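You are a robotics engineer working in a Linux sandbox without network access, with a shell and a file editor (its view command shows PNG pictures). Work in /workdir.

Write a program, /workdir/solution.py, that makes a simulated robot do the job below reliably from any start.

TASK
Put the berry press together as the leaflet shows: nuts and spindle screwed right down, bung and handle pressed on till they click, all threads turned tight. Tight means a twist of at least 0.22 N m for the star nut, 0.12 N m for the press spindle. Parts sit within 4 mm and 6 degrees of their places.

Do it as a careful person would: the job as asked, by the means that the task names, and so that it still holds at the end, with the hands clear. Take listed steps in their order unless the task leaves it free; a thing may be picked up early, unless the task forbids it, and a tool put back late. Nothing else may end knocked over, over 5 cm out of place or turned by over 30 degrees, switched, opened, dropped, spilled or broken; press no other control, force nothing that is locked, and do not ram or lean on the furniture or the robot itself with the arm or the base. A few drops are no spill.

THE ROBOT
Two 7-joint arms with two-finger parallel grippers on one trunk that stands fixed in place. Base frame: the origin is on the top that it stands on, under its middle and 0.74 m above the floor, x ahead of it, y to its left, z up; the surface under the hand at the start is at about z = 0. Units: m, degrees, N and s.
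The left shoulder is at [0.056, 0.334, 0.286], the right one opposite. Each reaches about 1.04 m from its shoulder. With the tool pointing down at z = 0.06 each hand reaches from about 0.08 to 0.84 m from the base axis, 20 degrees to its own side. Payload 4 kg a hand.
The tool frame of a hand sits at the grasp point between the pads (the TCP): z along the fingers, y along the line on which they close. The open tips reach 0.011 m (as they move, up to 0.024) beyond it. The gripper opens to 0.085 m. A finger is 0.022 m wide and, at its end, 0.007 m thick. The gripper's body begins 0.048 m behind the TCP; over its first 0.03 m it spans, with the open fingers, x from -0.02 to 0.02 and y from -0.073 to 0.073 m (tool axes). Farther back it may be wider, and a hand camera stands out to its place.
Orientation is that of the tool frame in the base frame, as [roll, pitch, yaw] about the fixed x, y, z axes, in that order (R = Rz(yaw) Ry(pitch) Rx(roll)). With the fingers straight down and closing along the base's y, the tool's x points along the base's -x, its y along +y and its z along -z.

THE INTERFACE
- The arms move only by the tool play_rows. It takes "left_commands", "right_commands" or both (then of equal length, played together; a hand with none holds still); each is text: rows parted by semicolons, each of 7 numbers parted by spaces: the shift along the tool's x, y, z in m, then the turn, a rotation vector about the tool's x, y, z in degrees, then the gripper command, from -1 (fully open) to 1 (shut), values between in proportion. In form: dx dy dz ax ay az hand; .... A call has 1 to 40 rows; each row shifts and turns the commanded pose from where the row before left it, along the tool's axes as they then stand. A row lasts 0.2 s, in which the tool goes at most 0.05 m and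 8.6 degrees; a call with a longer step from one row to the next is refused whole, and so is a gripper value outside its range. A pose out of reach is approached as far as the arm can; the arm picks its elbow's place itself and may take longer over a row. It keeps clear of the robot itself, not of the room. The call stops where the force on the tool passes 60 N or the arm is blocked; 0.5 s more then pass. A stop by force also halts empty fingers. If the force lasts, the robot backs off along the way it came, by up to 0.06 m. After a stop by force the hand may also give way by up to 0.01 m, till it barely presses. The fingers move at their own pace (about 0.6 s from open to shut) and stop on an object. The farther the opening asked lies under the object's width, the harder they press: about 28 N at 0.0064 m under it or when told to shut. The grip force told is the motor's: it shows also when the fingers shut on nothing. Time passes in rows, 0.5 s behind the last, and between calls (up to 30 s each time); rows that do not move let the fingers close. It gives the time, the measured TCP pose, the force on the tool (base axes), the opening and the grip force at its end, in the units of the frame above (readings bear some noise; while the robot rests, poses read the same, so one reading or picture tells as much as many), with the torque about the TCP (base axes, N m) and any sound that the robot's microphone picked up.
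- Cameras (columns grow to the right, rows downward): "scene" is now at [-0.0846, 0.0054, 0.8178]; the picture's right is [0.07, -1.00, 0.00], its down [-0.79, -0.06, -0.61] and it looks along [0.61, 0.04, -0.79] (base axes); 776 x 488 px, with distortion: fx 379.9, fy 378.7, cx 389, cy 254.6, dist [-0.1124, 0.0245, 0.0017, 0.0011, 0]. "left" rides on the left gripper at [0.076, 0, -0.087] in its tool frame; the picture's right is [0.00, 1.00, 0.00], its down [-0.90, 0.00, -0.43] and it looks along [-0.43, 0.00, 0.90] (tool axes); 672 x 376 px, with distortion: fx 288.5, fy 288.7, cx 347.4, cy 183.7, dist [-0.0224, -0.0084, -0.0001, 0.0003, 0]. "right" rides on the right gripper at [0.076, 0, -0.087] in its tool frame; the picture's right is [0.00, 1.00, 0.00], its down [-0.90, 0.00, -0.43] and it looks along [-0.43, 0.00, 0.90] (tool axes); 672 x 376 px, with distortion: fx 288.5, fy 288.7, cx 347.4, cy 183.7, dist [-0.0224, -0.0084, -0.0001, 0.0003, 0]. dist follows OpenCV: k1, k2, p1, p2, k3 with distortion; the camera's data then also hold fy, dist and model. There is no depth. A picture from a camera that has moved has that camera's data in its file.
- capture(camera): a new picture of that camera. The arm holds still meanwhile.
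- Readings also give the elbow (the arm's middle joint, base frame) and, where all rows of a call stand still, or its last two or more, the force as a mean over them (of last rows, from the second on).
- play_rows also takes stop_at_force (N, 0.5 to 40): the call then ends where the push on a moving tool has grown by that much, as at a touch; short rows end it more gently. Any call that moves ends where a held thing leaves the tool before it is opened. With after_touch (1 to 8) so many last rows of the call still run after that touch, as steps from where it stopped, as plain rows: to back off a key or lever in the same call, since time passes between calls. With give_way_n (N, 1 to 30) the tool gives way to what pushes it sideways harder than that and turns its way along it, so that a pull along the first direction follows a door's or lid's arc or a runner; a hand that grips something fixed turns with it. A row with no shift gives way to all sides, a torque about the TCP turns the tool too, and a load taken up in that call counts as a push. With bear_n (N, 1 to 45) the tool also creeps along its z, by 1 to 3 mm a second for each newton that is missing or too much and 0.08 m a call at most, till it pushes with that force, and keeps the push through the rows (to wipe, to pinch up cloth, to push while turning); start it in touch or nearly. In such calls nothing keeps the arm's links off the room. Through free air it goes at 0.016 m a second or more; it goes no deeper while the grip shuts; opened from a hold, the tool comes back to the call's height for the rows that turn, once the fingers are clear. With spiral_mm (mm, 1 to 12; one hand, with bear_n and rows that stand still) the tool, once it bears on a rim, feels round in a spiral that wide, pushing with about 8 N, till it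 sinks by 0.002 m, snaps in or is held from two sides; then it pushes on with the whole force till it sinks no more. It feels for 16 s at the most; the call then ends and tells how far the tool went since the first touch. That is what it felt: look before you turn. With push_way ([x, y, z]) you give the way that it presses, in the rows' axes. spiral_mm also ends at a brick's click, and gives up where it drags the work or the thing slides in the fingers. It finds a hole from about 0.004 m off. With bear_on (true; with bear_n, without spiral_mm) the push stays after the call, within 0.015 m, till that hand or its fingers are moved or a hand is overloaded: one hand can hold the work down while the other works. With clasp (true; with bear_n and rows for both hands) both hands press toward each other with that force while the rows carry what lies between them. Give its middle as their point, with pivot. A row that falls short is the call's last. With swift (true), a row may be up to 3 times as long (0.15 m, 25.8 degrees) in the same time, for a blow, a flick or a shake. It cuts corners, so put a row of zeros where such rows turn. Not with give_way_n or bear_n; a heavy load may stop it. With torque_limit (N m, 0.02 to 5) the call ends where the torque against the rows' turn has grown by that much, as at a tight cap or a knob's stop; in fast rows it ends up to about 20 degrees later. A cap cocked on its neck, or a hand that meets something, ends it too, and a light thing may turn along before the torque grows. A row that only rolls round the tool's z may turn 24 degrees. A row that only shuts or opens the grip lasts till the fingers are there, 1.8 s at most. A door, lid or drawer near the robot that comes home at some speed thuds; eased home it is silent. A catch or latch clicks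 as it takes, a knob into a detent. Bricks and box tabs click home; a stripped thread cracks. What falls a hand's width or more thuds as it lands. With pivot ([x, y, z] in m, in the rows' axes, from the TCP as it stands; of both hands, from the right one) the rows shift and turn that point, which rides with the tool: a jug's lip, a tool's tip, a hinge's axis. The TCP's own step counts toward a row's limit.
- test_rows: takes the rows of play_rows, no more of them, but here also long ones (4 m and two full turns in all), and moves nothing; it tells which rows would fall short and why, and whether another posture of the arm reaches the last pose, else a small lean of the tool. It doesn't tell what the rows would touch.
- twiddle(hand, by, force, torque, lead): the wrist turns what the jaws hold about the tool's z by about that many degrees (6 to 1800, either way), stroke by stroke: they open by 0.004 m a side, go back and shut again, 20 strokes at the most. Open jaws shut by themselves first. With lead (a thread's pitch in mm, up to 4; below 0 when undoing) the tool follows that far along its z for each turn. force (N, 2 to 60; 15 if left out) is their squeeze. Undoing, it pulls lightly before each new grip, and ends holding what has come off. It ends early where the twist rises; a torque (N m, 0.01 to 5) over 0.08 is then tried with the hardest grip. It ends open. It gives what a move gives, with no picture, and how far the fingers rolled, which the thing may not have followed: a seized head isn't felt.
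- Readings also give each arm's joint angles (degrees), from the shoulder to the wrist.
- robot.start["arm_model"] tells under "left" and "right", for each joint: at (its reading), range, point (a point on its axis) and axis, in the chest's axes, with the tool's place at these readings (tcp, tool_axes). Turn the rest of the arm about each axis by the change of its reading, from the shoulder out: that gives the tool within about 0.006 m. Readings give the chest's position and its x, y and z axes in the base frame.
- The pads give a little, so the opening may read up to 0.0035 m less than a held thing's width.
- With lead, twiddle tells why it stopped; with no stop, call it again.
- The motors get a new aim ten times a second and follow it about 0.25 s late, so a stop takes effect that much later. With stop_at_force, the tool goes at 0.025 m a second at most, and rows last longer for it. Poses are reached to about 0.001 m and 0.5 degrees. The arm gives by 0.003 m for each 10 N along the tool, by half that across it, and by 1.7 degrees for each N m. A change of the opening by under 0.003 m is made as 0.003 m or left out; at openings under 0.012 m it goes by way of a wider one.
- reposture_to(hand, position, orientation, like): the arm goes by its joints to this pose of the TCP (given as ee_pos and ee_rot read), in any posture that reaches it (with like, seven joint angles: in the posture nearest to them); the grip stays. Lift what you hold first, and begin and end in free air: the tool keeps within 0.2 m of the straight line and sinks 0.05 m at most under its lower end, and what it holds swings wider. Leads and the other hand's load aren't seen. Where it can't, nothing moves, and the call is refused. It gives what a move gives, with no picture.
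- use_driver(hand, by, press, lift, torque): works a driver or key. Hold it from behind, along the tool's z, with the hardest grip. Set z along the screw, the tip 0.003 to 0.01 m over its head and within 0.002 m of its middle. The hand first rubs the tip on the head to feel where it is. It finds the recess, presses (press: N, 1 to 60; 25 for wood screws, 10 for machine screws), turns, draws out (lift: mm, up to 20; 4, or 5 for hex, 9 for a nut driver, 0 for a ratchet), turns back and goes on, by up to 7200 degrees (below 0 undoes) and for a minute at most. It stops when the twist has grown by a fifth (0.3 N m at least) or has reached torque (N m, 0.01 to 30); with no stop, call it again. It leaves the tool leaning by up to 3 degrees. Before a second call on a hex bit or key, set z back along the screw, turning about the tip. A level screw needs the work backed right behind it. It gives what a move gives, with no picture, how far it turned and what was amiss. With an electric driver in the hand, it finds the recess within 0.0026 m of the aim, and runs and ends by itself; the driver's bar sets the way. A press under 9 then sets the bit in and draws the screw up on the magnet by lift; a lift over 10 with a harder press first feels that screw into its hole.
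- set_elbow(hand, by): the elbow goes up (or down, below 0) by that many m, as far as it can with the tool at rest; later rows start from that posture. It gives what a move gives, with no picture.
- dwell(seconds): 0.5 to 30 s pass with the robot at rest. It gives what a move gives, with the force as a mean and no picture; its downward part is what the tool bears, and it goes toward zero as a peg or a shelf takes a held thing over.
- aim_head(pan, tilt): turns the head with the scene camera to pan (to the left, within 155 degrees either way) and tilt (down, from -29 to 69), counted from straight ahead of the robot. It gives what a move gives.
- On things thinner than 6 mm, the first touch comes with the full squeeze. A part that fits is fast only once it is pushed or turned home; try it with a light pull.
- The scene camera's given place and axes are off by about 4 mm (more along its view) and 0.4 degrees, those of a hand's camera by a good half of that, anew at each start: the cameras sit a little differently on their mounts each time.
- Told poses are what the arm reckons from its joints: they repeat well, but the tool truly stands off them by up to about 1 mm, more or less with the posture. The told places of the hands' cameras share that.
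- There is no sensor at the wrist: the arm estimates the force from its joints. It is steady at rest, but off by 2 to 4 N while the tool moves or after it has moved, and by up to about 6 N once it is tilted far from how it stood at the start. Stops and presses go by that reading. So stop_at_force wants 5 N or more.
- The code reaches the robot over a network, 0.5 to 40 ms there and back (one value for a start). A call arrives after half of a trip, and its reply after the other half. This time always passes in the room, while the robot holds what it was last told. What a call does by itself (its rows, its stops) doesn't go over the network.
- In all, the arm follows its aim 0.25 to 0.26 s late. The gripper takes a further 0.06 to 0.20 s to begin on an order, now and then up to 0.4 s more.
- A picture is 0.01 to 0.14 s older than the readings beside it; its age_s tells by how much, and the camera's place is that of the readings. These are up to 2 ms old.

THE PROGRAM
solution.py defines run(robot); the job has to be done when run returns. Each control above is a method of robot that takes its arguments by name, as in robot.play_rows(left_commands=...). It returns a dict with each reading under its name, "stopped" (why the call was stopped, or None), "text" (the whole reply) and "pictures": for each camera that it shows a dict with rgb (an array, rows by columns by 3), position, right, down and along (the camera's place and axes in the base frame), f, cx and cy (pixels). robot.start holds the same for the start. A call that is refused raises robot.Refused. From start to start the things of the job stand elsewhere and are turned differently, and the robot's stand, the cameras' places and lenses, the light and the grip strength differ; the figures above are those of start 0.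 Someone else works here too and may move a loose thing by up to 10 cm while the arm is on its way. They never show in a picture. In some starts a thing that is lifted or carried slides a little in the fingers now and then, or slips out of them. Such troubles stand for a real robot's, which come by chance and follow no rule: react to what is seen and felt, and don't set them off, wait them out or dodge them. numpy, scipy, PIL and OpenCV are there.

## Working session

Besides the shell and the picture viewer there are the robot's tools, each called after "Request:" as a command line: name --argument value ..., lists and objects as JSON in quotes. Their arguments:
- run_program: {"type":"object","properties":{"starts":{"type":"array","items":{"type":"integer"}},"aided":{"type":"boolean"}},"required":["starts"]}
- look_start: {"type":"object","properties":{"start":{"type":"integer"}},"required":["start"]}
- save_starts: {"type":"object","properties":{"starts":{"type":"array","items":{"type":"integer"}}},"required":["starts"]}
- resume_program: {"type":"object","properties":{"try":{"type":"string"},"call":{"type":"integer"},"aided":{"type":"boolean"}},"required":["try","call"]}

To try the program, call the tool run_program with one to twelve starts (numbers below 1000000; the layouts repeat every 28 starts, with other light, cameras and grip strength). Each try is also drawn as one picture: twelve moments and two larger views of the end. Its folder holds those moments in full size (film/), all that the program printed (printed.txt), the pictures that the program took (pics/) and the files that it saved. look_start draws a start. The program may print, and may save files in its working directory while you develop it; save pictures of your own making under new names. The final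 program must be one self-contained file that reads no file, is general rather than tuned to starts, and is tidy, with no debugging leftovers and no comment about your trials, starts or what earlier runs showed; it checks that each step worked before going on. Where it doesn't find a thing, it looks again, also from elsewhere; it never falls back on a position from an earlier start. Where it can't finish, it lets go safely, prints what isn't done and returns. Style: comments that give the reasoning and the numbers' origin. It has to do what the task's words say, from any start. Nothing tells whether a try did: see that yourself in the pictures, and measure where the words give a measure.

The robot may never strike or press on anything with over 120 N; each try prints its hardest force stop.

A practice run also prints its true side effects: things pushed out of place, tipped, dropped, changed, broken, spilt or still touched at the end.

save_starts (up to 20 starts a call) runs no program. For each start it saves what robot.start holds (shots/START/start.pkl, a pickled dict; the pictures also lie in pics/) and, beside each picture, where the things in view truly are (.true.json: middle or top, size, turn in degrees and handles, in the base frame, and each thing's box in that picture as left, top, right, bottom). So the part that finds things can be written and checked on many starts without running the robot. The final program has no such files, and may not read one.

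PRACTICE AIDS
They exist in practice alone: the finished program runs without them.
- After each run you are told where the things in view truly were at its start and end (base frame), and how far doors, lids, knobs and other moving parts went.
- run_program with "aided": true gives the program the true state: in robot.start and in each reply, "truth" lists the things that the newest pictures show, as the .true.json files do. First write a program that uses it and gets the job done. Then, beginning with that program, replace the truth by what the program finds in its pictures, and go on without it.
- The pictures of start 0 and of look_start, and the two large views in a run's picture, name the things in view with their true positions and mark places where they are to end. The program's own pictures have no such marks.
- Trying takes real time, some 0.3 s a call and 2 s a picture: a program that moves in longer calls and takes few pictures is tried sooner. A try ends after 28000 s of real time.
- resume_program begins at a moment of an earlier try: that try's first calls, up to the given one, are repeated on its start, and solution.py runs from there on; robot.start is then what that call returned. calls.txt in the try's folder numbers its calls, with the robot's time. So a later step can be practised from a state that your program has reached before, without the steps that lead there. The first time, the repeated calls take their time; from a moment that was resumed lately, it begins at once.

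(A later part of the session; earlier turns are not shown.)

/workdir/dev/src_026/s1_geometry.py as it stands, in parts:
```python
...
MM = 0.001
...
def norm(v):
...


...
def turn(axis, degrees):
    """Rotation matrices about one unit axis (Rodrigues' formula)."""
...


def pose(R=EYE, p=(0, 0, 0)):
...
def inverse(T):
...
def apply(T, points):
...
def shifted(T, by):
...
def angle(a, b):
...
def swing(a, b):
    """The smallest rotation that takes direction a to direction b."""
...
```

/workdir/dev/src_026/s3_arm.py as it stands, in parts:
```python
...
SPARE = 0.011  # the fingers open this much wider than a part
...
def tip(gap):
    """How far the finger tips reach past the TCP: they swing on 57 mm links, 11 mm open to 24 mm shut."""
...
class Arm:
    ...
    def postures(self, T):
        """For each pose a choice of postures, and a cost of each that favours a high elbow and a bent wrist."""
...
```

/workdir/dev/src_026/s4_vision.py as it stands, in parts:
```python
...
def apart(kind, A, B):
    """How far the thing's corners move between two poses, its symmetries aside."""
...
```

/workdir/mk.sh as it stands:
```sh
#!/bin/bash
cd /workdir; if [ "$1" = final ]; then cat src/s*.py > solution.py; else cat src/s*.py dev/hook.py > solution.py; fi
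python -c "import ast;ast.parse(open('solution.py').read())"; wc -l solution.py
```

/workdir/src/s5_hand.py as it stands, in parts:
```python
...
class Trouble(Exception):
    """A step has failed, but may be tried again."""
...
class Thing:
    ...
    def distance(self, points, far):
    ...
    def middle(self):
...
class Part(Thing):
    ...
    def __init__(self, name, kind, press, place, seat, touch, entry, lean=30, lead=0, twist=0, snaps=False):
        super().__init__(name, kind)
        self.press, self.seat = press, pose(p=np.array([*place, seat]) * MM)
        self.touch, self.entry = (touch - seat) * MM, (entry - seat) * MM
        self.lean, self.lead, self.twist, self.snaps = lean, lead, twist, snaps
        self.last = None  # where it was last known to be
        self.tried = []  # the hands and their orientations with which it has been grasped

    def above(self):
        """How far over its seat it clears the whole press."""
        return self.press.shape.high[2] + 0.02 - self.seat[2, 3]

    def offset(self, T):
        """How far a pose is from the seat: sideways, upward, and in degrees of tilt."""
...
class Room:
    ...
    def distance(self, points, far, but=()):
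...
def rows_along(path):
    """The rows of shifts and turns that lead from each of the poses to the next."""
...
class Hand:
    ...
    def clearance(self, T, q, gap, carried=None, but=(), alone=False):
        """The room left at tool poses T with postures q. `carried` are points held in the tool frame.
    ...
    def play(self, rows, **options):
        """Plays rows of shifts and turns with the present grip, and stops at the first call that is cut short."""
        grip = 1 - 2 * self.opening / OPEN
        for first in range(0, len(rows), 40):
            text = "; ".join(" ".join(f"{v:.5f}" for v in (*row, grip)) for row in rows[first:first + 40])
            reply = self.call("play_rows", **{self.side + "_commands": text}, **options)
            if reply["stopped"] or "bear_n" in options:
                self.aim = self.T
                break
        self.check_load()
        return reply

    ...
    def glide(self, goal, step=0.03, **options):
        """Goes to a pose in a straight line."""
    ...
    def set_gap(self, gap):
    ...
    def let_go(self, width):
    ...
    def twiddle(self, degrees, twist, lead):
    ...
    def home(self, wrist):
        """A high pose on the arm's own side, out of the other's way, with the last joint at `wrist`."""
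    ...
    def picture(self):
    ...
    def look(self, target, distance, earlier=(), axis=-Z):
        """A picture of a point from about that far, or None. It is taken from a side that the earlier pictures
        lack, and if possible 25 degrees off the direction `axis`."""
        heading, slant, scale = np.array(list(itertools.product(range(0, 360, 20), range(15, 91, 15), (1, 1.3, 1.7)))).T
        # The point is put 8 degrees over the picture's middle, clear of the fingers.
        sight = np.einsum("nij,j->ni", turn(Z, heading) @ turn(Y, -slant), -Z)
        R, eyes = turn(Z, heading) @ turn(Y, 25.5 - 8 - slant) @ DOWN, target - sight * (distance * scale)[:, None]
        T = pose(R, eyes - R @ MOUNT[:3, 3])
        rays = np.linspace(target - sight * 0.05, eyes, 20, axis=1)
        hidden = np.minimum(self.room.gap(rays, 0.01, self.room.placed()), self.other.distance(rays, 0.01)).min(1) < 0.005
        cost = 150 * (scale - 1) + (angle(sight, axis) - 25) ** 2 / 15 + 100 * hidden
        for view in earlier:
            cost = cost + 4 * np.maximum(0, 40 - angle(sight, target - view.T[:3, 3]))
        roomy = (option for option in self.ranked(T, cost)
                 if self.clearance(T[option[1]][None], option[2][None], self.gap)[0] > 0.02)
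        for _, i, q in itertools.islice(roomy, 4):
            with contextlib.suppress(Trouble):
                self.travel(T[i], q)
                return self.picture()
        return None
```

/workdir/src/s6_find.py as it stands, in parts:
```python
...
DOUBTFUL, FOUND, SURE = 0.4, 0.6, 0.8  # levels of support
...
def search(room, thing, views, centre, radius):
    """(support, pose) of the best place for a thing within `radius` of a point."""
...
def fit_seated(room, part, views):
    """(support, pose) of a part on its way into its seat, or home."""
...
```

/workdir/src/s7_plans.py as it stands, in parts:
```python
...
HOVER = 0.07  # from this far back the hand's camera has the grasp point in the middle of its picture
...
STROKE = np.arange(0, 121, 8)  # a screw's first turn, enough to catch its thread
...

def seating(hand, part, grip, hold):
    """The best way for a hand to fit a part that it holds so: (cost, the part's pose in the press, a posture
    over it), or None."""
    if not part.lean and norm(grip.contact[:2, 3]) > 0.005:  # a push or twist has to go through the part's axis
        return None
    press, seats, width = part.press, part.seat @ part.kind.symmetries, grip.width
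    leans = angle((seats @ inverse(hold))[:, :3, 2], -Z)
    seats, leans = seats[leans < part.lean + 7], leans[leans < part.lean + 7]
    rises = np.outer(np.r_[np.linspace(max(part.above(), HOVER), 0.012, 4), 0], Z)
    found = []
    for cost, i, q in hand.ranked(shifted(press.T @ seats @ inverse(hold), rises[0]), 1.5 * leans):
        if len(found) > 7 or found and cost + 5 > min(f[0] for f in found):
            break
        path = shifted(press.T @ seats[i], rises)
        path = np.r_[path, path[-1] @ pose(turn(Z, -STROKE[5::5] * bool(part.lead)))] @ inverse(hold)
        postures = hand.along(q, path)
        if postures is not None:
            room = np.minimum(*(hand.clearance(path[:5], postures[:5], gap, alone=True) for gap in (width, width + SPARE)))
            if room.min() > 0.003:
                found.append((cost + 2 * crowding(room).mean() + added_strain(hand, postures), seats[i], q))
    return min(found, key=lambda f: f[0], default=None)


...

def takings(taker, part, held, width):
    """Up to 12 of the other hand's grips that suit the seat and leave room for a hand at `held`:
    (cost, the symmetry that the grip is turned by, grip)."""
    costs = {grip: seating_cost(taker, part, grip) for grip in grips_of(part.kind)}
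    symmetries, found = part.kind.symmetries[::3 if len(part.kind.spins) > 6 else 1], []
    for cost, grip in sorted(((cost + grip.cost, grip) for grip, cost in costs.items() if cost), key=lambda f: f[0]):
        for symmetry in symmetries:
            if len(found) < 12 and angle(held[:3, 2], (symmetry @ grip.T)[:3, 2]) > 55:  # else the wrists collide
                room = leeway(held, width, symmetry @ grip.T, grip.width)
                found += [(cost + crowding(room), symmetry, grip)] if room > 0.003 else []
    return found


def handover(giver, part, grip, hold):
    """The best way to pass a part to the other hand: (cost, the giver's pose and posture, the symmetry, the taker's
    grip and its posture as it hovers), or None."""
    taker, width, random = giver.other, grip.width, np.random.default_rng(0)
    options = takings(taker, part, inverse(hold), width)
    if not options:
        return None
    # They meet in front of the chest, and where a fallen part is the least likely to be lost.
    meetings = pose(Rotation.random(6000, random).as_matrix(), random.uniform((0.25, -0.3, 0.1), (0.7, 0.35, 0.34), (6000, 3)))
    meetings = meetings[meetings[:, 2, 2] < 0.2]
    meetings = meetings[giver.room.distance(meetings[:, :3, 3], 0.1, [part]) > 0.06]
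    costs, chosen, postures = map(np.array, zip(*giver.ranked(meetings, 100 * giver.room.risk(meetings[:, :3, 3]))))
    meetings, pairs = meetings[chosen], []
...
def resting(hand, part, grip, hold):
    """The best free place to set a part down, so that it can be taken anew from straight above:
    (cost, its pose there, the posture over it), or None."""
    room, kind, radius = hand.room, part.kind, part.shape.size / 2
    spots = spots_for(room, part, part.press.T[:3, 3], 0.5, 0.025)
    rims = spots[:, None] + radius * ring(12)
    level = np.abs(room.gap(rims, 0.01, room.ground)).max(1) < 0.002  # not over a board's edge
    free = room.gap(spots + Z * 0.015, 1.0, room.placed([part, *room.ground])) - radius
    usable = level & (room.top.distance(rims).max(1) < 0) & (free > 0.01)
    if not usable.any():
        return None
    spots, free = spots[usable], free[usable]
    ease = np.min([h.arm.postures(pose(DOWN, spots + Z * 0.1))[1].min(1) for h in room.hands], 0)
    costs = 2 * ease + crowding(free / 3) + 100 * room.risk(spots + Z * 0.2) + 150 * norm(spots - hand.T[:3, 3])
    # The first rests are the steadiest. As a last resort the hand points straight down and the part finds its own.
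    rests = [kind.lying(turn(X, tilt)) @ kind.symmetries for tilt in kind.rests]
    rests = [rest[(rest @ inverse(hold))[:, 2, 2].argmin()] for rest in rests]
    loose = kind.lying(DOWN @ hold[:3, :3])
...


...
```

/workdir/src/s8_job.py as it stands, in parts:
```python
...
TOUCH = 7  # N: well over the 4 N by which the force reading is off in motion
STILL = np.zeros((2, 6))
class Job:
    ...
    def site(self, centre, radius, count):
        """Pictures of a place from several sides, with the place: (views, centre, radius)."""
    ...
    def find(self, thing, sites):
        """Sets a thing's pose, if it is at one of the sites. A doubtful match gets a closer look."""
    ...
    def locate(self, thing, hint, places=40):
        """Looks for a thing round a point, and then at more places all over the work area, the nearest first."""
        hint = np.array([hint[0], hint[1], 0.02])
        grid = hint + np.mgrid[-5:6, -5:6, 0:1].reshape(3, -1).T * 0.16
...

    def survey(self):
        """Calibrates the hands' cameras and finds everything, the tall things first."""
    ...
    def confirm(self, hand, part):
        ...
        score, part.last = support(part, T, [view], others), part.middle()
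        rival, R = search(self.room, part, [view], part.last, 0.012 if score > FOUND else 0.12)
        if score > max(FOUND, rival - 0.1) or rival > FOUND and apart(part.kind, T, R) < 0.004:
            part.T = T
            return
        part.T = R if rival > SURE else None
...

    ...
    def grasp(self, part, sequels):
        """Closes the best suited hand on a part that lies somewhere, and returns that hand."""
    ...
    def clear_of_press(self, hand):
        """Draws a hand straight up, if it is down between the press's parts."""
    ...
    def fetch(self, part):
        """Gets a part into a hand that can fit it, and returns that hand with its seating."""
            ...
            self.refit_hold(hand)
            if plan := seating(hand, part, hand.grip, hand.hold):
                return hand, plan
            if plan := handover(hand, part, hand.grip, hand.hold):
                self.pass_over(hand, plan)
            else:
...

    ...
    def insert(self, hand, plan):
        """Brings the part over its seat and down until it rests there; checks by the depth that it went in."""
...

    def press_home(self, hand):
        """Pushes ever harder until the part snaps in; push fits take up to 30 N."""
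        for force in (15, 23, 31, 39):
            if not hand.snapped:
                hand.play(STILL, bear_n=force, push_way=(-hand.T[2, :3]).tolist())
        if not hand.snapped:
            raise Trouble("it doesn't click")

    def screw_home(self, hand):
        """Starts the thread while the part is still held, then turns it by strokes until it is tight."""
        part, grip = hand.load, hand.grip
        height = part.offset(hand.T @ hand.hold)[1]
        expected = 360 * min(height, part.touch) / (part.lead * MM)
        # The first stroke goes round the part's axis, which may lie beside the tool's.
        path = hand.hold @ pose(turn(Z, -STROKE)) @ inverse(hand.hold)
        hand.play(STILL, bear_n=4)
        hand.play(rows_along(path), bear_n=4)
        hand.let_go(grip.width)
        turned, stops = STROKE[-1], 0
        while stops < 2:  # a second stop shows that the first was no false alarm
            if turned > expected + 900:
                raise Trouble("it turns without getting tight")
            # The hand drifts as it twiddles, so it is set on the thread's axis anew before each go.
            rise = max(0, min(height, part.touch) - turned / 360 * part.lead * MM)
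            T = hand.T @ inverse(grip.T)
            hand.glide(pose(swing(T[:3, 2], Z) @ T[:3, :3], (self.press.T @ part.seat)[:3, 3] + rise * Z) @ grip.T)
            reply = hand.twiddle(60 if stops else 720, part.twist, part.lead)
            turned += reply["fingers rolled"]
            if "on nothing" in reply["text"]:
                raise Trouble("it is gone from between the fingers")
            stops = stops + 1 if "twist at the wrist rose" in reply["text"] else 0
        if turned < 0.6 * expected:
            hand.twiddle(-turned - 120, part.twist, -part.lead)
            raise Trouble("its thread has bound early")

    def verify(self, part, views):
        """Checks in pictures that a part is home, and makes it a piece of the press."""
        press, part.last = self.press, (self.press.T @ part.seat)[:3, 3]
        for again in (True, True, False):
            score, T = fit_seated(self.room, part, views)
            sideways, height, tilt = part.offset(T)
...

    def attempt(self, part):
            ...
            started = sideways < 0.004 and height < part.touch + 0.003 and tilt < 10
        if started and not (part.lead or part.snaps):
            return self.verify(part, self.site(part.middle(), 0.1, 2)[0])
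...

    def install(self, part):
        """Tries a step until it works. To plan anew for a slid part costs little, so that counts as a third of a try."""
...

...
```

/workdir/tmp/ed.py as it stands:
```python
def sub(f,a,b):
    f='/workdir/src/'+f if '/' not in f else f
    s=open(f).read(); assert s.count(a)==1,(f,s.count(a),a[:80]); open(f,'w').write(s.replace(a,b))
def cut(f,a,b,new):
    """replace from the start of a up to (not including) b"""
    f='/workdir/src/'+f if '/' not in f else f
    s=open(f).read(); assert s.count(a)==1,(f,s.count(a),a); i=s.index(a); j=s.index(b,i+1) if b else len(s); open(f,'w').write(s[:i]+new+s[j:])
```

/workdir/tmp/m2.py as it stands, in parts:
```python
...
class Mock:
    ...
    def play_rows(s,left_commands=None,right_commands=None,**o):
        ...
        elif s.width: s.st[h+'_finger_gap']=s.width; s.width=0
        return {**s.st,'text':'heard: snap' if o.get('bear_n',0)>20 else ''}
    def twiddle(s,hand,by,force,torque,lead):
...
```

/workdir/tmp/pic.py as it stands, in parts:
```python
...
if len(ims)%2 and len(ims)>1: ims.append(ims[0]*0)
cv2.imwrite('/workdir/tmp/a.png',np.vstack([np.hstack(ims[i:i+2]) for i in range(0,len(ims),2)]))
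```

```bash
cd /workdir && rm -rf dev/src_027 && cp -r src dev/src_027 && python - <<'E'
import sys; sys.path.insert(0,'/workdir/tmp')
from ed import *
# seating: the part itself is no obstacle; less margin once it is held
sub('s7_plans.py','''def seating(hand, part, grip, hold):
    """The best way for a hand to fit a part that it holds so: (cost, the part's pose in the press, a posture
    over it), or None."""''','''def seating(hand, part, grip, hold, least=0.003):
    """The best way for a hand to fit a part that it holds so, with `least` to spare round the hand:
    (cost, the part's pose in the press, a posture over it), or None."""''')
sub('s7_plans.py','''            room = np.minimum(*(hand.clearance(path[:5], postures[:5], gap, alone=True) for gap in (width, width + SPARE)))
            if room.min() > 0.003:''','''            room = np.minimum(*(hand.clearance(path[:5], postures[:5], gap, None, [part], alone=True)
                                for gap in (width, width + SPARE)))
            if room.min() > least:''')
sub('s7_plans.py','def takings(taker, part, held, width):','def takings(taker, part, held, width, least):')
sub('s7_plans.py','if room > 0.003 else []','if room > least else []')
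sub('s7_plans.py','def handover(giver, part, grip, hold):','def handover(giver, part, grip, hold, least=0.003):')
sub('s7_plans.py','takings(taker, part, inverse(hold), width)','takings(taker, part, inverse(hold), width, least)')
sub('s8_job.py','''            if plan := seating(hand, part, hand.grip, hand.hold):
                return hand, plan
            if plan := handover(hand, part, hand.grip, hand.hold):
''','''            # The real hold is a little off the planned one; a plan isn't given up for that.
            if plan := seating(hand, part, hand.grip, hand.hold, least=0.0015):
                return hand, plan
            if plan := handover(hand, part, hand.grip, hand.hold, least=0.002):
''')
# resting: boards are better than the bare table
sub('s7_plans.py','''+ 150 * norm(spots - hand.T[:3, 3])
''','''+ 150 * norm(spots - hand.T[:3, 3])
    costs += 30 * (spots[:, 2] < 0.004)  # on the bare table, wood and mirroring steel hardly show
''')
# look: the table as background
sub('s5_hand.py','''        cost = 150 * (scale - 1) + (angle(sight, axis) - 25) ** 2 / 15 + 100 * hidden
''','''        cost = 150 * (scale - 1) + (angle(sight, axis) - 25) ** 2 / 15 + 100 * hidden
        cost += 2 * np.maximum(0, slant - 60)  # the table is a plainer background than the room
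''')
sub('s5_hand.py','''        self.tried = []''','''        self.clicked = False  # a push fit does so only once
        self.tried = []''')
cut('s8_job.py','''        rival, R = search(self.room, part, [view], part.last''','''            part.T = T
''','''        rival, R = search(self.room, part, [view], part.last, 0.012 if score > FOUND else 0.04)
        if score > max(DOUBTFUL, rival - 0.1) or rival > FOUND and apart(part.kind, T, R) < 0.004:
''')
cut('s8_job.py','''        hint = np.array([hint[0], hint[1], 0.02])''','''    def survey''','''        if thing in self.todo and norm((thing.home() - hint)[:2]) < 0.12:  # it may have fallen into its seat
            score, T = fit_seated(self.room, thing, self.site(thing.home(), thing.shape.size, 3)[0])
            if score > FOUND:
                thing.T = T
                return True
        hint = np.array([hint[0], hint[1], 0.02])
        grid = hint + np.mgrid[-5:6, -5:6, 0:1].reshape(3, -1).T * 0.16
        grid = grid[(self.room.area.distance(grid) < -0.08) & (norm(grid) > 0.22) & (grid[:, 0] > 0.1)]  # not on the trunk
        centres = [hint] + sorted(grid[norm(grid - hint) > 0.01], key=lambda centre: norm(centre - hint))[:places]
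        return any(self.find(thing, [self.site(centre, 0.15 + thing.shape.size / 4, 3 if centre is hint else 2)])
                   for centre in centres)

''')
sub('s5_hand.py','''    def above(self):''','''    def home(self):
        """Where its middle is to be."""
        return apply(self.press.T @ self.seat, self.shape.middle)[0]

    def above(self):''')
cut('s8_job.py','''    def press_home(self, hand):''','''    def verify(self''','''    def press_home(self, hand):
        """Pushes ever harder until the part snaps in; push fits take up to 30 N."""
        part = hand.load

        def push(*forces):
            for force in forces:
                if not hand.snapped:
                    hand.play(STILL, bear_n=force, push_way=(-hand.T[2, :3]).tolist())

        push(15, 22)
        if not hand.snapped:  # at more, it would slide between the pads, so the shut finger tips push on its top
            top = part.home() + Z * (part.shape.high[2] / 2 + tip(0))
            top = pose(swing(hand.T[:3, 2], -Z) @ hand.T[:3, :3], top)
            hand.let_go(hand.grip.width)
            hand.glide(shifted(top, Z * (part.entry + 0.006)), 0.005)
            hand.set_gap(0)
            hand.glide(shifted(top, -0.004 * Z), 0.002, stop_at_force=TOUCH)
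            push(15, 24, 32, 39, 45)
            hand.glide(shifted(hand.aim, 0.005 * Z))
        part.clicked = hand.snapped
        if not part.clicked:
            raise Trouble("it doesn't click")

    def screw_home(self, hand, started):
        """Starts the thread while the part is still held, then turns it by strokes until it is tight."""
        part, grip = hand.load, hand.grip
        height, turned, stops = min(part.offset(hand.T @ hand.hold)[1], part.touch), 0, 0
        if not started:  # the first stroke goes round the part's axis, which may lie beside the tool's
            hand.play(STILL, bear_n=4)
            hand.play(rows_along(hand.hold @ pose(turn(Z, -STROKE)) @ inverse(hand.hold)), bear_n=4)
            height, turned = part.touch, STROKE[-1]
        hand.let_go(grip.width)
        pitch = part.lead * MM / 360
        while stops < 2:  # a second stop shows that the first was no false alarm
            if not stops and turned > part.touch / pitch + 1080:
                raise Trouble("it turns without getting tight")
            # The hand drifts as it twiddles, so it is set on the thread's axis anew before each go.
            T, place = hand.T @ inverse(grip.T), (self.press.T @ part.seat)[:3, 3] + Z * max(0, height - turned * pitch)
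            hand.glide(pose(swing(T[:3, 2], Z) @ T[:3, :3], place) @ grip.T)
            reply = hand.twiddle(60 if stops else 720, part.twist, part.lead)
            turned += reply["fingers rolled"]
            if "on nothing" in reply["text"]:
                raise Trouble("it is gone from between the fingers")
            stops = stops + 1 if "twist at the wrist rose" in reply["text"] else 0
        if turned * pitch < 0.6 * height - 0.001:
            hand.twiddle(-turned - 120, part.twist, -part.lead)
            raise Trouble("its thread has bound early")

''')
sub('s8_job.py','''        press, part.last = self.press, (self.press.T @ part.seat)[:3, 3]
''','''        press, part.last = self.press, part.home()
''')
cut('s8_job.py','''        if started and not (part.lead or part.snaps):''','''    def install(self''','''        if started and not (part.lead or part.snaps and not part.clicked):
            return self.verify(part, self.site(part.middle(), 0.1, 2)[0])
        if started:
            hand = self.grasp(part, ((0, seating),))
            hand.snapped = False
        else:
            hand, plan = self.fetch(part)
            self.insert(hand, plan)
        part.last, width = part.home(), hand.grip.width
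        try:
            if part.snaps:
                self.press_home(hand)
            elif part.lead:
                self.screw_home(hand, started)
        finally:
            hand.let_go(width)
            hand.glide(shifted(hand.aim, HOVER * Z), 0.01)
            part.T = self.press.T @ part.seat  # so that the arms keep clear of it, whatever has happened
        view = hand.picture()
        self.clear_of_press(hand)
        self.verify(part, [view])

''')
E
grep -n "def home\|\.home(" src/*.py | cut -c1-140
```

```text
src/s5_hand.py:47:    def home(self):
src/s5_hand.py:279:        high = np.r_[self.arm.postures(pose(DOWN, places))[0][:, 1], [self.home(wrist)[1]]]
src/s5_hand.py:337:    def home(self, wrist):
src/s5_hand.py:343:        T, q = self.home(np.clip(self.q[6], -100, 100))
src/s7_plans.py:156:        if room > 0.02 and all(hand.supposed(*hand.home(at[6]), OPEN, other).free(hand.home(at[6])[1], at)
src/s8_job.py:63:        if thing in self.todo and norm((thing.home() - hint)[:2]) < 0.12:  # it may have fallen into its seat
src/s8_job.py:64:            score, T = fit_seated(self.room, thing, self.site(thing.home(), thing.shape.size, 3)[0])
src/s8_job.py:306:            top = part.home() + Z * (part.shape.high[2] / 2 + tip(0))
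src/s8_job.py:345:        press, part.last = self.press, part.home()
src/s8_job.py:376:        part.last, width = part.home(), hand.grip.width
```

```bash
cd /workdir && python - <<'E'
import sys; sys.path.insert(0,'/workdir/tmp')
from ed import *
sub('s8_job.py','''        push(15, 22)
        if not hand.snapped:  # at more, it would slide between the pads, so the shut finger tips push on its top
''','''        push(15)
        if not hand.snapped:  # from about 20 N on it slides between the pads, so the shut finger tips push on its top
''')
E
./mk.sh; export OMP_NUM_THREADS=1 OPENBLAS_NUM_THREADS=1; sed -i "s/if o.get('bear_n',0)>20/if o.get('bear_n',0)>25/" tmp/m2.py; (python tmp/m2.py 10 13 & python tmp/m2.py 11 14; wait) 2>&1 | cut -c1-330
```

```text
2006 solution.py
11 sim 950 cpu 46 bun:l12@3,r16@29,c28 dra:r22@0,c25 bas:r10@0,c40 ram:r24@0,c48 sle:r19@15,c87 sle:l19@0,c67(12s) yok:l30@0,c40 sta:l37@3,c40 sta:l32@0,c54 spi:l29@20,r29@64,c42 han:l24@0,c61
   LIMIT right [ 34.02  60.59 -50.4   14.96  45.35 109.33 -13.2 ]
10 sim 1063 cpu 68 bun:l16@18,PUT,l12@4,r16@15,c31(18s) dra:l22@7,c53 bas:l10@0,c21 ram:l24@0,c38 sle:l19@15,c88 sle:l19@0,c62 yok:l30@0,c28 sta:l32@15,PUT,l32@0,c64 sta:l32@15,PUT,l32@0,c42 spi:l29@0,r29@64,c139 han:l24@30,PUT,l24@0,c71
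13 sim 957 cpu 35 bun:l12@10,r16@45,c32 dra:r22@0,c26 bas:r10@0,c25 ram:r24@15,c56 sle:r19@15,c84 sle:r19@0,c62 yok:l30@0,c40 sta:l32@0,c78 sta:l32@0,c54 spi:r12@10,l29@60,c39 han:l24@0,c85
14 sim 1018 cpu 60 bun:l12@42,r16@51,c50(17s) dra:r22@0,c34 bas:l10@0,c21 ram:l24@0,c33 sle:l19@0,c69 sle:l19@15,c86 yok:l30@0,c30 sta:l32@0,c65 sta:l32@15,PUT,l32@0,c37 spi:l12@8,r29@55,c48(14s) han:l24@15,PUT,l24@0,c57
```

Request:
run_program --starts '[4,9,10,11,13,14]' --aided true

```text
start 4: the program ran to its end; ended at 1456 s after 526 calls; force stops 0; side effects: none; picture: runs/028_start4/film.png
truly, at the start (base frame, m): berry press base middle [0.473, -0.007, 0.089], turned -50.0 degrees; drain plate middle [0.294, -0.116, 0.024], turned 132.0 degrees; press basket middle [0.315, -0.351, 0.052], turned 57.0 degrees; wooden ram middle [0.146, -0.177, 0.055], turned -95.0 degrees; press yoke middle [0.659, 0.215, 0.02], turned 41.0 degrees; spacer sleeve middle [0.534, 0.242, 0.075], turned 39.0 degrees; spacer sleeve middle [0.589, 0.286, 0.075], turned 39.0 degrees; star nut middle [0.66, 0.087, 0.02], turned 39.0 degrees; star nut middle [0.716, 0.169, 0.02], turned -95.0 degrees; press spindle middle [0.611, 0.363, 0.018], turned 159.0 degrees; press handle middle [0.813, 0.276, 0.021], turned 44.0 degrees; outlet bung middle [0.818, 0.203, 0.018], turned -127.0 degrees; berry press leaflet middle [0.243, 0.237, 0.133], turned 46.0 degrees; press fittings board middle [0.683, 0.234, 0.02], turned 39.0 degrees; press parts board middle [0.264, -0.205, 0.005], turned 46.0 degrees
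truly, at the end (base frame, m): berry press base middle [0.473, -0.007, 0.089], turned -50.0 degrees; drain plate middle [0.488, 0.006, 0.037], turned -175.0 degrees; press basket middle [0.488, 0.006, 0.071], turned -2.0 degrees; wooden ram middle [0.488, 0.005, 0.098], turned -53.0 degrees; press yoke middle [0.487, 0.005, 0.161], turned -50.0 degrees; spacer sleeve middle [0.542, -0.059, 0.084], turned 12.0 degrees; spacer sleeve middle [0.432, 0.07, 0.084], turned 2.0 degrees; star nut middle [0.432, 0.07, 0.177], turned -19.0 degrees; star nut middle [0.542, -0.059, 0.177], turned -139.0 degrees; press spindle middle [0.487, 0.005, 0.19], turned 78.0 degrees; press handle middle [0.487, 0.005, 0.234], turned -50.0 degrees; outlet bung middle [0.429, -0.044, 0.046], turned 126.0 degrees; citrus press lever middle [0.702, 0.715, 0.386], turned to 80.0 degrees (shut 80.0, open 0.0)
truly, parts that move: citrus press lever turns from 80 (shut) to 0 (open) degrees: 80 at the start, 80 to 80 on the way, 80 at the end
The bung: it has slid in the fingers.
The press is put together.

start 9: the program ran to its end; ended at 1547 s after 553 calls; force stops 0; side effects: none; picture: runs/028_start9/film.png
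truly, at the start (base frame, m): berry press base middle [0.548, 0.062, 0.089], turned 124.0 degrees; drain plate middle [0.487, -0.179, 0.024], turned -37.0 degrees; press basket middle [0.287, -0.209, 0.052], turned 21.0 degrees; wooden ram middle [0.319, -0.046, 0.055], turned -146.0 degrees; press yoke middle [0.744, 0.257, 0.02], turned 50.0 degrees; spacer sleeve middle [0.616, 0.264, 0.075], turned 48.0 degrees; spacer sleeve middle [0.663, 0.316, 0.075], turned 48.0 degrees; star nut middle [0.766, 0.13, 0.02], turned 48.0 degrees; star nut middle [0.784, 0.221, 0.02], turned -159.0 degrees; press spindle middle [0.731, 0.402, 0.021], turned -32.0 degrees; press handle middle [0.825, 0.413, 0.021], turned 29.0 degrees; outlet bung middle [0.878, 0.292, 0.018], turned -43.0 degrees; press parts board middle [0.332, -0.141, 0.005], turned 45.0 degrees; berry press leaflet middle [0.246, 0.182, 0.133], turned 47.0 degrees; press fittings board middle [0.764, 0.279, 0.02], turned 48.0 degrees
truly, at the end (base frame, m): berry press base middle [0.548, 0.062, 0.089], turned 125.0 degrees; drain plate middle [0.534, 0.051, 0.037], turned -44.0 degrees; press basket middle [0.534, 0.052, 0.071], turned 75.0 degrees; wooden ram middle [0.533, 0.053, 0.098], turned -122.0 degrees; press yoke middle [0.533, 0.052, 0.161], turned -55.0 degrees; spacer sleeve middle [0.485, 0.122, 0.084], turned 26.0 degrees; spacer sleeve middle [0.582, -0.018, 0.084], turned 16.0 degrees; star nut middle [0.581, -0.018, 0.177], turned 38.0 degrees; star nut middle [0.485, 0.121, 0.177], turned 160.0 degrees; press spindle middle [0.533, 0.052, 0.19], turned -148.0 degrees; press handle middle [0.533, 0.052, 0.234], turned 125.0 degrees; outlet bung middle [0.596, 0.095, 0.046],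 turned 29.0 degrees
truly, parts that move: citrus press lever turns from 80 (shut) to 0 (open) degrees: 80 at the start, 80 to 80 on the way, 80 at the end
The sleeve: it doesn't lie as it was seen before.
The spindle: it doesn't lie as it was seen before.
The press is put together.

start 10: the program ran to its end; ended at 2090 s after 827 calls; force stops 0; side effects: none; picture: runs/028_start10/film.png
truly, at the start (base frame, m): berry press base middle [0.555, 0.068, 0.089], turned -37.0 degrees; drain plate middle [0.376, -0.294, 0.024], turned -54.0 degrees; press basket middle [0.269, -0.19, 0.052], turned 18.0 degrees; wooden ram middle [0.309, -0.008, 0.055], turned 173.0 degrees; press yoke middle [0.756, 0.274, 0.02], turned 40.0 degrees; spacer sleeve middle [0.632, 0.303, 0.075], turned 38.0 degrees; spacer sleeve middle [0.687, 0.346, 0.075], turned 38.0 degrees; star nut middle [0.755, 0.146, 0.02], turned 38.0 degrees; star nut middle [0.795, 0.221, 0.02], turned 139.0 degrees; press spindle middle [0.709, 0.413, 0.015], turned 114.0 degrees; press handle middle [0.873, 0.365, 0.021], turned 128.0 degrees; outlet bung middle [0.833, 0.269, 0.018], turned 159.0 degrees; press parts board middle [0.325, -0.141, 0.005], turned 43.0 degrees; berry press leaflet middle [0.253, 0.235, 0.133], turned 52.0 degrees
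truly, at the end (base frame, m): berry press base middle [0.555, 0.068, 0.089], turned -37.0 degrees; drain plate middle [0.565, 0.083, 0.037], turned -26.0 degrees; press basket middle [0.563, 0.083, 0.071], turned 25.0 degrees; wooden ram middle [0.564, 0.084, 0.098], turned -158.0 degrees; press yoke middle [0.566, 0.082, 0.161], turned 143.0 degrees; spacer sleeve middle [0.633, 0.031, 0.084], turned 16.0 degrees; spacer sleeve middle [0.498, 0.134, 0.084], turned 26.0 degrees; star nut middle [0.633, 0.031, 0.177], turned -3.0 degrees; star nut middle [0.498, 0.134, 0.177], turned 114.0 degrees; press spindle middle [0.566, 0.082, 0.19], turned -25.0 degrees; press handle middle [0.566, 0.082, 0.234], turned 143.0 degrees; outlet bung middle [0.519, 0.022, 0.046], turned 145.0 degrees
truly, parts that move: citrus press lever turns from 80 (shut) to 0 (open) degrees: 80 at the start, 80 to 80 on the way, 80 at the end
The bung: it has slid in the fingers.
The bung: it doesn't click.
The bung: it doesn't lie as it was seen before.
The bung: it has slid in the fingers.
The ram: it doesn't go in.
The ram: it doesn't go in.
The ram: it doesn't go in.
The ram: it doesn't go in.
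The ram: it has slid in the fingers.
The ram: it doesn't go in.
The ram: it has slid in the fingers.
The yoke: it has left the fingers.
The spindle: it has slid in the fingers.
The press is put together.

start 11: the program ran to its end; ended at 1524 s after 560 calls; force stops 0; side effects: none; picture: runs/028_start11/film.png
truly, at the start (base frame, m): berry press base middle [0.526, 0.045, 0.089], turned 12.0 degrees; drain plate middle [0.605, -0.18, 0.024], turned 41.0 degrees; press basket middle [0.646, -0.329, 0.052], turned -3.0 degrees; wooden ram middle [0.411, -0.306, 0.055], turned 108.0 degrees; press yoke middle [0.535, 0.295, 0.02], turned 92.0 degrees; spacer sleeve middle [0.435, 0.215, 0.075], turned 90.0 degrees; spacer sleeve middle [0.435, 0.285, 0.075], turned 90.0 degrees; star nut middle [0.691, 0.27, 0.011], turned -143.0 degrees; star nut middle [0.608, 0.305, 0.02], turned 63.0 degrees; press spindle middle [0.401, 0.391, 0.019], turned -168.0 degrees; press handle middle [0.52, 0.468, 0.021], turned -125.0 degrees; outlet bung middle [0.589, 0.358, 0.018], turned 2.0 degrees; press fittings board middle [0.535, 0.325, 0.02], turned 90.0 degrees; press parts board middle [0.535, -0.263, 0.005], turned 96.0 degrees; berry press leaflet middle [0.196, 0.048, 0.133], turned 83.0 degrees
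truly, at the end (base frame, m): berry press base middle [0.526, 0.045, 0.089], turned 12.0 degrees; drain plate middle [0.523, 0.063, 0.037], turned 63.0 degrees; press basket middle [0.523, 0.063, 0.071], turned 17.0 degrees; wooden ram middle [0.522, 0.063, 0.098], turned 141.0 degrees; press yoke middle [0.522, 0.063, 0.161], turned 12.0 degrees; spacer sleeve middle [0.606, 0.08, 0.084], turned 89.0 degrees; spacer sleeve middle [0.44, 0.045, 0.084], turned 64.0 degrees; star nut middle [0.439, 0.046, 0.177], turned 167.0 degrees; star nut middle [0.606, 0.08, 0.177], turned -18.0 degrees; press spindle middle [0.522, 0.063, 0.19], turned 24.0 degrees; press handle middle [0.522, 0.063, 0.234], turned -168.0 degrees; outlet bung middle [0.538, -0.012, 0.046], turned 92.0 degrees
The bung: it doesn't click.
The bung: it doesn't click.
The sleeve: it doesn't lie as it was seen before.
The star nut: it has slid in the fingers.
The press is put together.

start 13: the program ran to its end; ended at 1431 s after 509 calls; force stops 0; side effects: none; picture: runs/028_start13/film.png
truly, at the start (base frame, m): berry press base middle [0.526, -0.062, 0.089], turned 18.0 degrees; drain plate middle [0.555, -0.29, 0.024], turned -148.0 degrees; press basket middle [0.547, -0.434, 0.052], turned 94.0 degrees; wooden ram middle [0.374, -0.443, 0.055], turned 78.0 degrees; press yoke middle [0.509, 0.205, 0.02], turned 87.0 degrees; spacer sleeve middle [0.403, 0.133, 0.075], turned 85.0 degrees; spacer sleeve middle [0.409, 0.203, 0.075], turned 85.0 degrees; star nut middle [0.602, 0.117, 0.02], turned 85.0 degrees; star nut middle [0.566, 0.207, 0.02], turned 129.0 degrees; press spindle middle [0.363, 0.304, 0.019], turned 160.0 degrees; press handle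 middle [0.495, 0.382, 0.021], turned -55.0 degrees; outlet bung middle [0.615, 0.296, 0.018], turned -17.0 degrees; press fittings board middle [0.511, 0.235, 0.02], turned 85.0 degrees; press parts board middle [0.481, -0.364, 0.005], turned 94.0 degrees; berry press leaflet middle [0.175, -0.035, 0.133], turned 94.0 degrees
truly, at the end (base frame, m): berry press base middle [0.526, -0.061, 0.089], turned 18.0 degrees; drain plate middle [0.521, -0.043, 0.037], turned -119.0 degrees; press basket middle [0.52, -0.043, 0.071], turned -170.0 degrees; wooden ram middle [0.519, -0.042, 0.098], turned -154.0 degrees; press yoke middle [0.52, -0.044, 0.161], turned 19.0 degrees; spacer sleeve middle [0.439, -0.071, 0.084], turned 65.0 degrees; spacer sleeve middle [0.6, -0.017, 0.084], turned 56.0 degrees; star nut middle [0.439, -0.071, 0.177], turned -65.0 degrees; star nut middle [0.601, -0.017, 0.177], turned 111.0 degrees; press spindle middle [0.52, -0.044, 0.19], turned -169.0 degrees; press handle middle [0.52, -0.044, 0.234], turned -161.0 degrees; outlet bung middle [0.544, -0.117, 0.046], turned 144.0 degrees
truly, parts that move: citrus press lever turns from 80 (shut) to 0 (open) degrees: 80 at the start, 80 to 80 on the way, 80 at the end
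The bung: it doesn't click.
The spindle: it doesn't lie as it was seen before.
The press is put together.

start 14: the program ran to its end; ended at 1730 s after 614 calls; force stops 0; side effects: none; picture: runs/028_start14/film.png
truly, at the start (base frame, m): berry press base middle [0.527, 0.078, 0.089], turned -142.0 degrees; drain plate middle [0.44, -0.147, 0.024], turned 52.0 degrees; press basket middle [0.341, -0.26, 0.052], turned 52.0 degrees; wooden ram middle [0.331, -0.064, 0.055], turned 46.0 degrees; press yoke middle [0.718, 0.284, 0.02], turned 45.0 degrees; spacer sleeve middle [0.591, 0.303, 0.075], turned 43.0 degrees; spacer sleeve middle [0.642, 0.35, 0.075], turned 43.0 degrees; star nut middle [0.727, 0.156, 0.02], turned 43.0 degrees; star nut middle [0.782, 0.207, 0.02], turned 43.0 degrees; press spindle middle [0.75, 0.439, 0.021], turned 62.0 degrees; press handle middle [0.837, 0.41, 0.021], turned -118.0 degrees; outlet bung middle [0.917, 0.236, 0.009], turned -32.0 degrees; berry press leaflet middle [0.298, 0.299, 0.133], turned 37.0 degrees; press parts board middle [0.34, -0.164, 0.005], turned 52.0 degrees
truly, at the end (base frame, m): berry press base middle [0.527, 0.079, 0.089], turned -142.0 degrees; drain plate middle [0.538, 0.064, 0.037], turned 61.0 degrees; press basket middle [0.538, 0.065, 0.071], turned 92.0 degrees; wooden ram middle [0.539, 0.064, 0.098], turned 48.0 degrees; press yoke middle [0.537, 0.064, 0.161], turned 38.0 degrees; spacer sleeve middle [0.471, 0.012, 0.084], turned 14.0 degrees; spacer sleeve middle [0.605, 0.117, 0.084], turned 5.0 degrees; star nut middle [0.605, 0.117, 0.177], turned 129.0 degrees; star nut middle [0.471, 0.012, 0.177], turned 13.0 degrees; press spindle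 middle [0.538, 0.064, 0.19], turned -132.0 degrees; press handle middle [0.538, 0.064, 0.234], turned -142.0 degrees; outlet bung middle [0.491, 0.124, 0.046], turned -115.0 degrees
truly, parts that move: citrus press lever turns from 80 (shut) to 0 (open) degrees: 80 at the start, 80 to 80 on the way, 80 at the end
The bung: it doesn't lie as it was seen before.
The ram: it has left the fingers.
The ram: it doesn't go in.
The ram: it has slid in the fingers.
The sleeve: it doesn't go in.
The sleeve: it has slid in the fingers.
The spindle: it doesn't lie as it was seen before.
The press is put together.
```

```bash
cd /workdir && for s in 11 13 10; do echo "== $s"; sed -n '/ATTEMPT bung/,/DONE bung/p' runs/028_start$s/log.txt | grep -vE "^\S+ +\S* *\S* *\S* +(press|search)" | sed -n '/inserted/,$p' | grep -v " press " | cut -c1-170 | sed "s/stopped in row/st/; s/hand): the force on the//; s/play_rows//" | head -42; done
```

```text
== 11
[   292 #140 c  76]   inserted off 0.3 -0.0 0.2 cost 29
[   292 #140 c  76]   press_home
[   293 #141 c  76]      {'bear_n': 15} [] p [538.7 -11.2  79.9] F [-1.7 -2.2 12.2] gap 16.7
[   299 #145 c  76]      {'stop_at_force': 7} ['st 8 (right  '] p [539.2 -12.   92.4] F [ 1.7 -0.1  1.9] gap 0.0
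[   300 #146 c  76]      {'bear_n': 15} [] p [540.4 -11.8  92.2] F [ 1.2 -1.9 10.8] gap 0.0
[   301 #147 c  76]      {'bear_n': 24} [] p [541.4 -11.8  91.9] F [-1.5 -4.6 21.7] gap 0.0
[   302 #148 c  76]      {'bear_n': 32} [] p [541.8 -11.7  91.7] F [-2.9 -6.3 29.4] gap 0.0
[   303 #149 c  76]      {'bear_n': 39} [] p [542.3 -11.5  91. ] F [-5.5 -8.1 37.3] gap 0.0
[   304 #150 c  76]      {'bear_n': 45} [] p [542.7 -11.4  90.7] F [-6.3 -9.2 43. ] gap 0.0
[   304 #151 c  76] TROUBLE in press_home : it doesn't click
[   312 #154 c  76] ATTEMPT bung
[   312 #154 c  77]   pick bung ('right', 16, array([ 0. ,  0. , 46.9]), array([ 0.,  0., -1.]), 'lean', 0)
[   316 #158 c  77]   search bung r0.01 n1 -> 0.00 
[   316 #158 c  77]   confirm bung 1.01 d [-1.5 -0.1  0.1] r [ 0.3 -0.8 -0.3] mid [537.4 -11.7  45.2] tilt 1 err [ 0.4  0.3 -6.8]
[   322 #161 c  77]   closed right 16.4 of 16
[   322 #161 c  77]   press_home
[   323 #162 c  77]      {'bear_n': 15} [] p [537.7 -11.6  72.9] F [-1.6 -3.2 10.6] gap 16.4
[   329 #166 c  77]      {'stop_at_force': 7} ['st 8 (right  '] p [538.6 -11.6  92.9] F [ 0.7 -2.3  1.9] gap 0.0
[   330 #167 c  77]      {'bear_n': 15} [] p [540.  -11.5  92.4] F [-0.9 -3.3 13.6] gap 0.0
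[   331 #168 c  77]      {'bear_n': 24} [] p [541.  -11.9  91.8] F [-2.5 -4.1 20.9] gap 0.0
[   332 #169 c  77]      {'bear_n': 32} [] p [541.4 -11.7  91.4] F [-4.9 -6.  30.3] gap 0.0
[   333 #170 c  77]      {'bear_n': 39} [] p [541.5 -11.6  91.6] F [-7.5 -8.  38.4] gap 0.0
[   334 #171 c  77]      {'bear_n': 45} [] p [541.9 -11.7  91.3] F [-7.6 -8.9 42.7] gap 0.0
[   334 #172 c  77] TROUBLE in press_home : it doesn't click
[   342 #175 c  77] ATTEMPT bung
[   342 #175 c  79]   pick bung ('right', 16, array([ 0. ,  0. , 46.9]), array([ 0.,  0., -1.]), 'lean', 0)
[   348 #179 c  79]   search bung r0.01 n1 -> 0.00 
[   348 #179 c  79]   confirm bung 0.93 d [-1.2  0.3  0.1] r [-0.1 -0.2 -0.1] mid [537.6 -11.3  45.2] tilt 0 err [ 0.6 -0.3 -6.8]
[   353 #182 c  79]   closed right 16.4 of 16
[   353 #182 c  79]   press_home
[   354 #183 c  79]      {'bear_n': 15} [] p [538.3 -11.5  73. ] F [-0.6 -4.4 12. ] gap 16.4
[   360 #187 c  79]      {'stop_at_force': 7} ['st 8 (right  '] p [538.6 -11.6  92.6] F [ 0.6 -0.6  0.8] gap 0.0
[   361 #188 c  79]      {'bear_n': 15} [] p [539.4 -10.5  92.1] F [-0.5 -2.1 12.5] gap 0.0
[   362 #189 c  79]      {'bear_n': 24} ['heard: snap'] p [538.8 -11.5  87.2] F [-3.1 -3.4 16.6] gap 0.0
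[   371 #195 c  79]   seated bung n1 1.66 off 0.4 -0.7 0.1 mid [539.2 -11.3  44.5] tilt 0 err [ 1.2  0.7 -1.5]
[   371 #195 c  79] DONE bung
== 13
[   300 #134 c  95]   inserted off 0.3 0.7 0.1 cost 35
[   300 #134 c  95]   press_home
[   301 #135 c  95]      {'bear_n': 15} [] p [ 544.9 -116.6   79.5] F [-2.5 -2.4 12.2] gap 15.9
[   307 #139 c  95]      {'stop_at_force': 7} ['st 8 (right  '] p [ 545.2 -116.6   92.5] F [ 1.  -0.6  2.4] gap 0.0
[   308 #140 c  95]      {'bear_n': 15} [] p [ 546.6 -116.2   92.2] F [-0.8 -0.9 11.1] gap 0.0
[   309 #141 c  95]      {'bear_n': 24} [] p [ 547.  -116.    91.9] F [-2.9 -2.1 20.9] gap 0.0
[   310 #142 c  95]      {'bear_n': 32} [] p [ 547.3 -115.8   91.6] F [-5.2 -2.8 30.8] gap 0.0
[   311 #143 c  95]      {'bear_n': 39} [] p [ 547.5 -115.7   91.4] F [-7.3 -3.8 37.3] gap 0.0
[   312 #144 c  95]      {'bear_n': 45} [] p [ 548.1 -115.9   90.9] F [-9.  -4.6 45. ] gap 0.0
[   312 #145 c  95] TROUBLE in press_home : it doesn't click
[   320 #148 c  95] ATTEMPT bung
[   320 #148 c  97]   pick bung ('right', 16, array([ 0. ,  0. , 46.9]), array([ 0.,  0., -1.]), 'lean', 0)
[   325 #152 c  97]   search bung r0.01 n1 -> 0.00 
[   325 #152 c  97]   confirm bung 1.25 d [-2.6 -0.2  0.1] r [-0.2 -0.4  0.1] mid [ 542.1 -117.    46.1] tilt 0 err [-0.9  1.  -5.9]
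[   330 #155 c  97]   closed right 15.9 of 16
[   330 #155 c  97]   press_home
[   331 #156 c  97]      {'bear_n': 15} [] p [ 542.5 -116.    73.3] F [ 0.1  0.1 11.1] gap 15.9
[   338 #160 c  97]      {'stop_at_force': 7} ['st 8 (right  '] p [ 544.8 -116.6   92.2] F [0.4 0.7 1.8] gap 0.0
[   338 #161 c  97]      {'bear_n': 15} [] p [ 545.7 -116.1   91.5] F [-0.8  1.1 10.8] gap 0.0
[   339 #162 c  97]      {'bear_n': 24} [] p [ 546.7 -115.2   90.8] F [-2.4  0.2 21.1] gap 0.0
[   340 #163 c  97]      {'bear_n': 32} ['heard: snap'] p [ 545.3 -116.4   86.8] F [-7.2 -2.5 27.6] gap 0.0
[   349 #169 c  97]   seated bung n1 1.54 off 0.3 -0.3 0.1 mid [ 544.7 -117.1   45.7] tilt 0 err [ 0.7 -0.1 -0.3]
[   349 #169 c  97] DONE bung
== 10
[   278 #124 c  97]   inserted off 2.7 3.4 0.7 cost 46
[   278 #124 c  97]   press_home
[   279 #125 c  97]      {'bear_n': 15} [] p [519.8  20.9  84.2] F [ 2.6  0.  13.2] gap 16.3
[   287 #130 c  97]      {'bear_n': 15} [] p [517.4  21.5  66.7] F [-1.4 -1.7 10.3] gap 0.0
[   288 #131 c  97]      {'bear_n': 24} [] p [517.5  21.6  66.6] F [-5.1 -4.7 21.6] gap 0.0
[   288 #132 c  97]      {'bear_n': 32} [] p [517.6  21.7  66.6] F [-8.4 -7.4 31.7] gap 0.0
[   289 #133 c  97]      {'bear_n': 39} [] p [517.6  21.7  66.6] F [-9.2 -8.8 37.9] gap 0.0
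[   290 #134 c  97]      {'bear_n': 45} [] p [517.6  21.7  66.6] F [-11.3 -10.5  44.5] gap 0.0
[   291 #135 c  97] TROUBLE in press_home : it doesn't click
[   300 #138 c  97] ATTEMPT bung
[   300 #138 c  98]   pick bung ('right', 16, array([ 0. ,  0. , 46.9]), array([ 0.,  0., -1.]), 'lean', 0)
[   304 #142 c  98]   search bung r0.04 n1 -> 0.00 
[   304 #142 c  98] TROUBLE in confirm : it doesn't lie as it was seen before
[   308 #143 c  98] ATTEMPT bung
[   308 #143 c  98]   locate
[   329 #154 c  99]   seated bung n3 0.07 off 0.3 0.5 0.1 mid [519.7  22.   45.8] tilt 0 err [ 76.7 -14.   35.8]
[   345 #163 c 100]   search bung r0.16 n3 -> 1.17 mid [443.1  36.2   8.3] tilt 94 err [ 0.1  0.2 -1.7]
[   345 #163 c 114]   pick bung ('right', 12, array([-18.,   0.,  -0.]), array([1., 0., 0.]), 'lean', 4)
[   370 #169 c 114]   search bung r0.01 n1 -> 1.60 mid [443.6  36.4   8.2] tilt 94 err [ 0.6  0.4 -1.8]
[   370 #169 c 114]   confirm bung 1.60 d [0.4 0.2 0.1] r [ 0.   0.2 -0.4] mid [443.5  36.4   8.4] tilt 94 err [ 0.5  0.4 -1.6]
[   376 #172 c 114]   closed right 11.6 of 12
[   380 #175 c 114]   held bung 1.17  vs grip d [-0.1  0.  -0.1] r [0.  0.3 0. ] mid [443.8  36.2  67.6] tilt 95 err [ 0.8  0.2 -1.4]
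[   380 #175 c 117]   pass_over
[   388 #179 c 117]   held bung 1.10  vs grip d [-0.1  0.  -0.1] r [-0.   0.8 -0. ] mid [414.2 -12.  212.6] tilt 66 err [ 2.2 -0.  -0.4]
[   394 #185 c 117]   HELD2 bung 1.13 vs grip d [ 2.1  0.4 -2.4] r [-0.   0.8 -0.1] mid [411.2 -13.1 213.3] tilt 66 err [-0.8 -0.1  0.3]
[   394 #185 c 117] TROUBLE in pass_over : it has slid in the fingers
[   394 #185 c 117] ATTEMPT bung
[   395 #187 c 117]   held bung 0.98  vs grip d [ 2.1  0.3 -2.4] r [-0.   1.8 -0. ] mid [411.4 -13.1 213.2] tilt 67 err [-0.6 -1.1  0.2]
[   395 #187 c 118]   pass_over
[   401 #191 c 118]   held bung 1.01  vs grip d [ 2.   0.3 -2.5] r [-0.   2.1 -0. ] mid [411.5 -13.1 213.2] tilt 67 err [-0.5 -1.1  0.2]
[   408 #198 c 119]   HELD2 bung 1.09 vs grip d [ 2.6  0.4 -3. ] r [-0.   2.1 -0. ] mid [410.7 -13.2 213.3] tilt 67 err [-1.3 -1.2  0.3]
[   413 #201 c 119]   closed left 16.3 of 16
[   424 #208 c 119]   held bung 0.94  vs grip d [-0.4  0.2 -0.3] r [-0.2 -1.8 -0. ] mid [410.8 -13.6 213.3] tilt 68 err [-1.2 -1.6 -0.7]
[   428 #212 c 119]   held bung 1.02  vs grip d [-0.5  0.3 -0.4] r [-0.2 -1.6 -0. ] mid [519.9  22.3 214.4] tilt 0 err [-0.1  0.3 -1.6]
[   436 #215 c 119]   held bung 0.82  vs grip d [-0.7  0.3 -0.5] r [-0.2 -1.1 -0. ] mid [519.4  20.7  72.1] tilt 1 err [ 0.4 -0.3 -0.9]
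[   440 #217 c 119]      {'stop_at_force': 7} ['st 14 (left  '] p [518.7  21.9  78.7] F [ 0.   1.1 -1.7] gap 16.3
[   440 #217 c 119]   inserted off 0.4 -2.0 0.3 cost 38
[   440 #217 c 119]   press_home
[   441 #218 c 119]      {'bear_n': 15} [] p [519.2  21.9  76.8] F [-4.5  1.6 13. ] gap 16.3
[   443 #219 c 119]      {} ['heard: snap'] p [519.1  21.8  73.5] F [-1.5  0.3 -0.4] gap 26.9
[   448 #222 c 119]      {'stop_at_force': 7} ['st 9 (left  t'] p [518.6  22.6  88.2] F [-2.5  1.1  0.5] gap 0.0
[   456 #228 c 120]   seated bung n1 1.55 off 0.2 -0.3 0.2 mid [519.3  22.   44.9] tilt 0 err [ 0.3  0.  -1.1]
```

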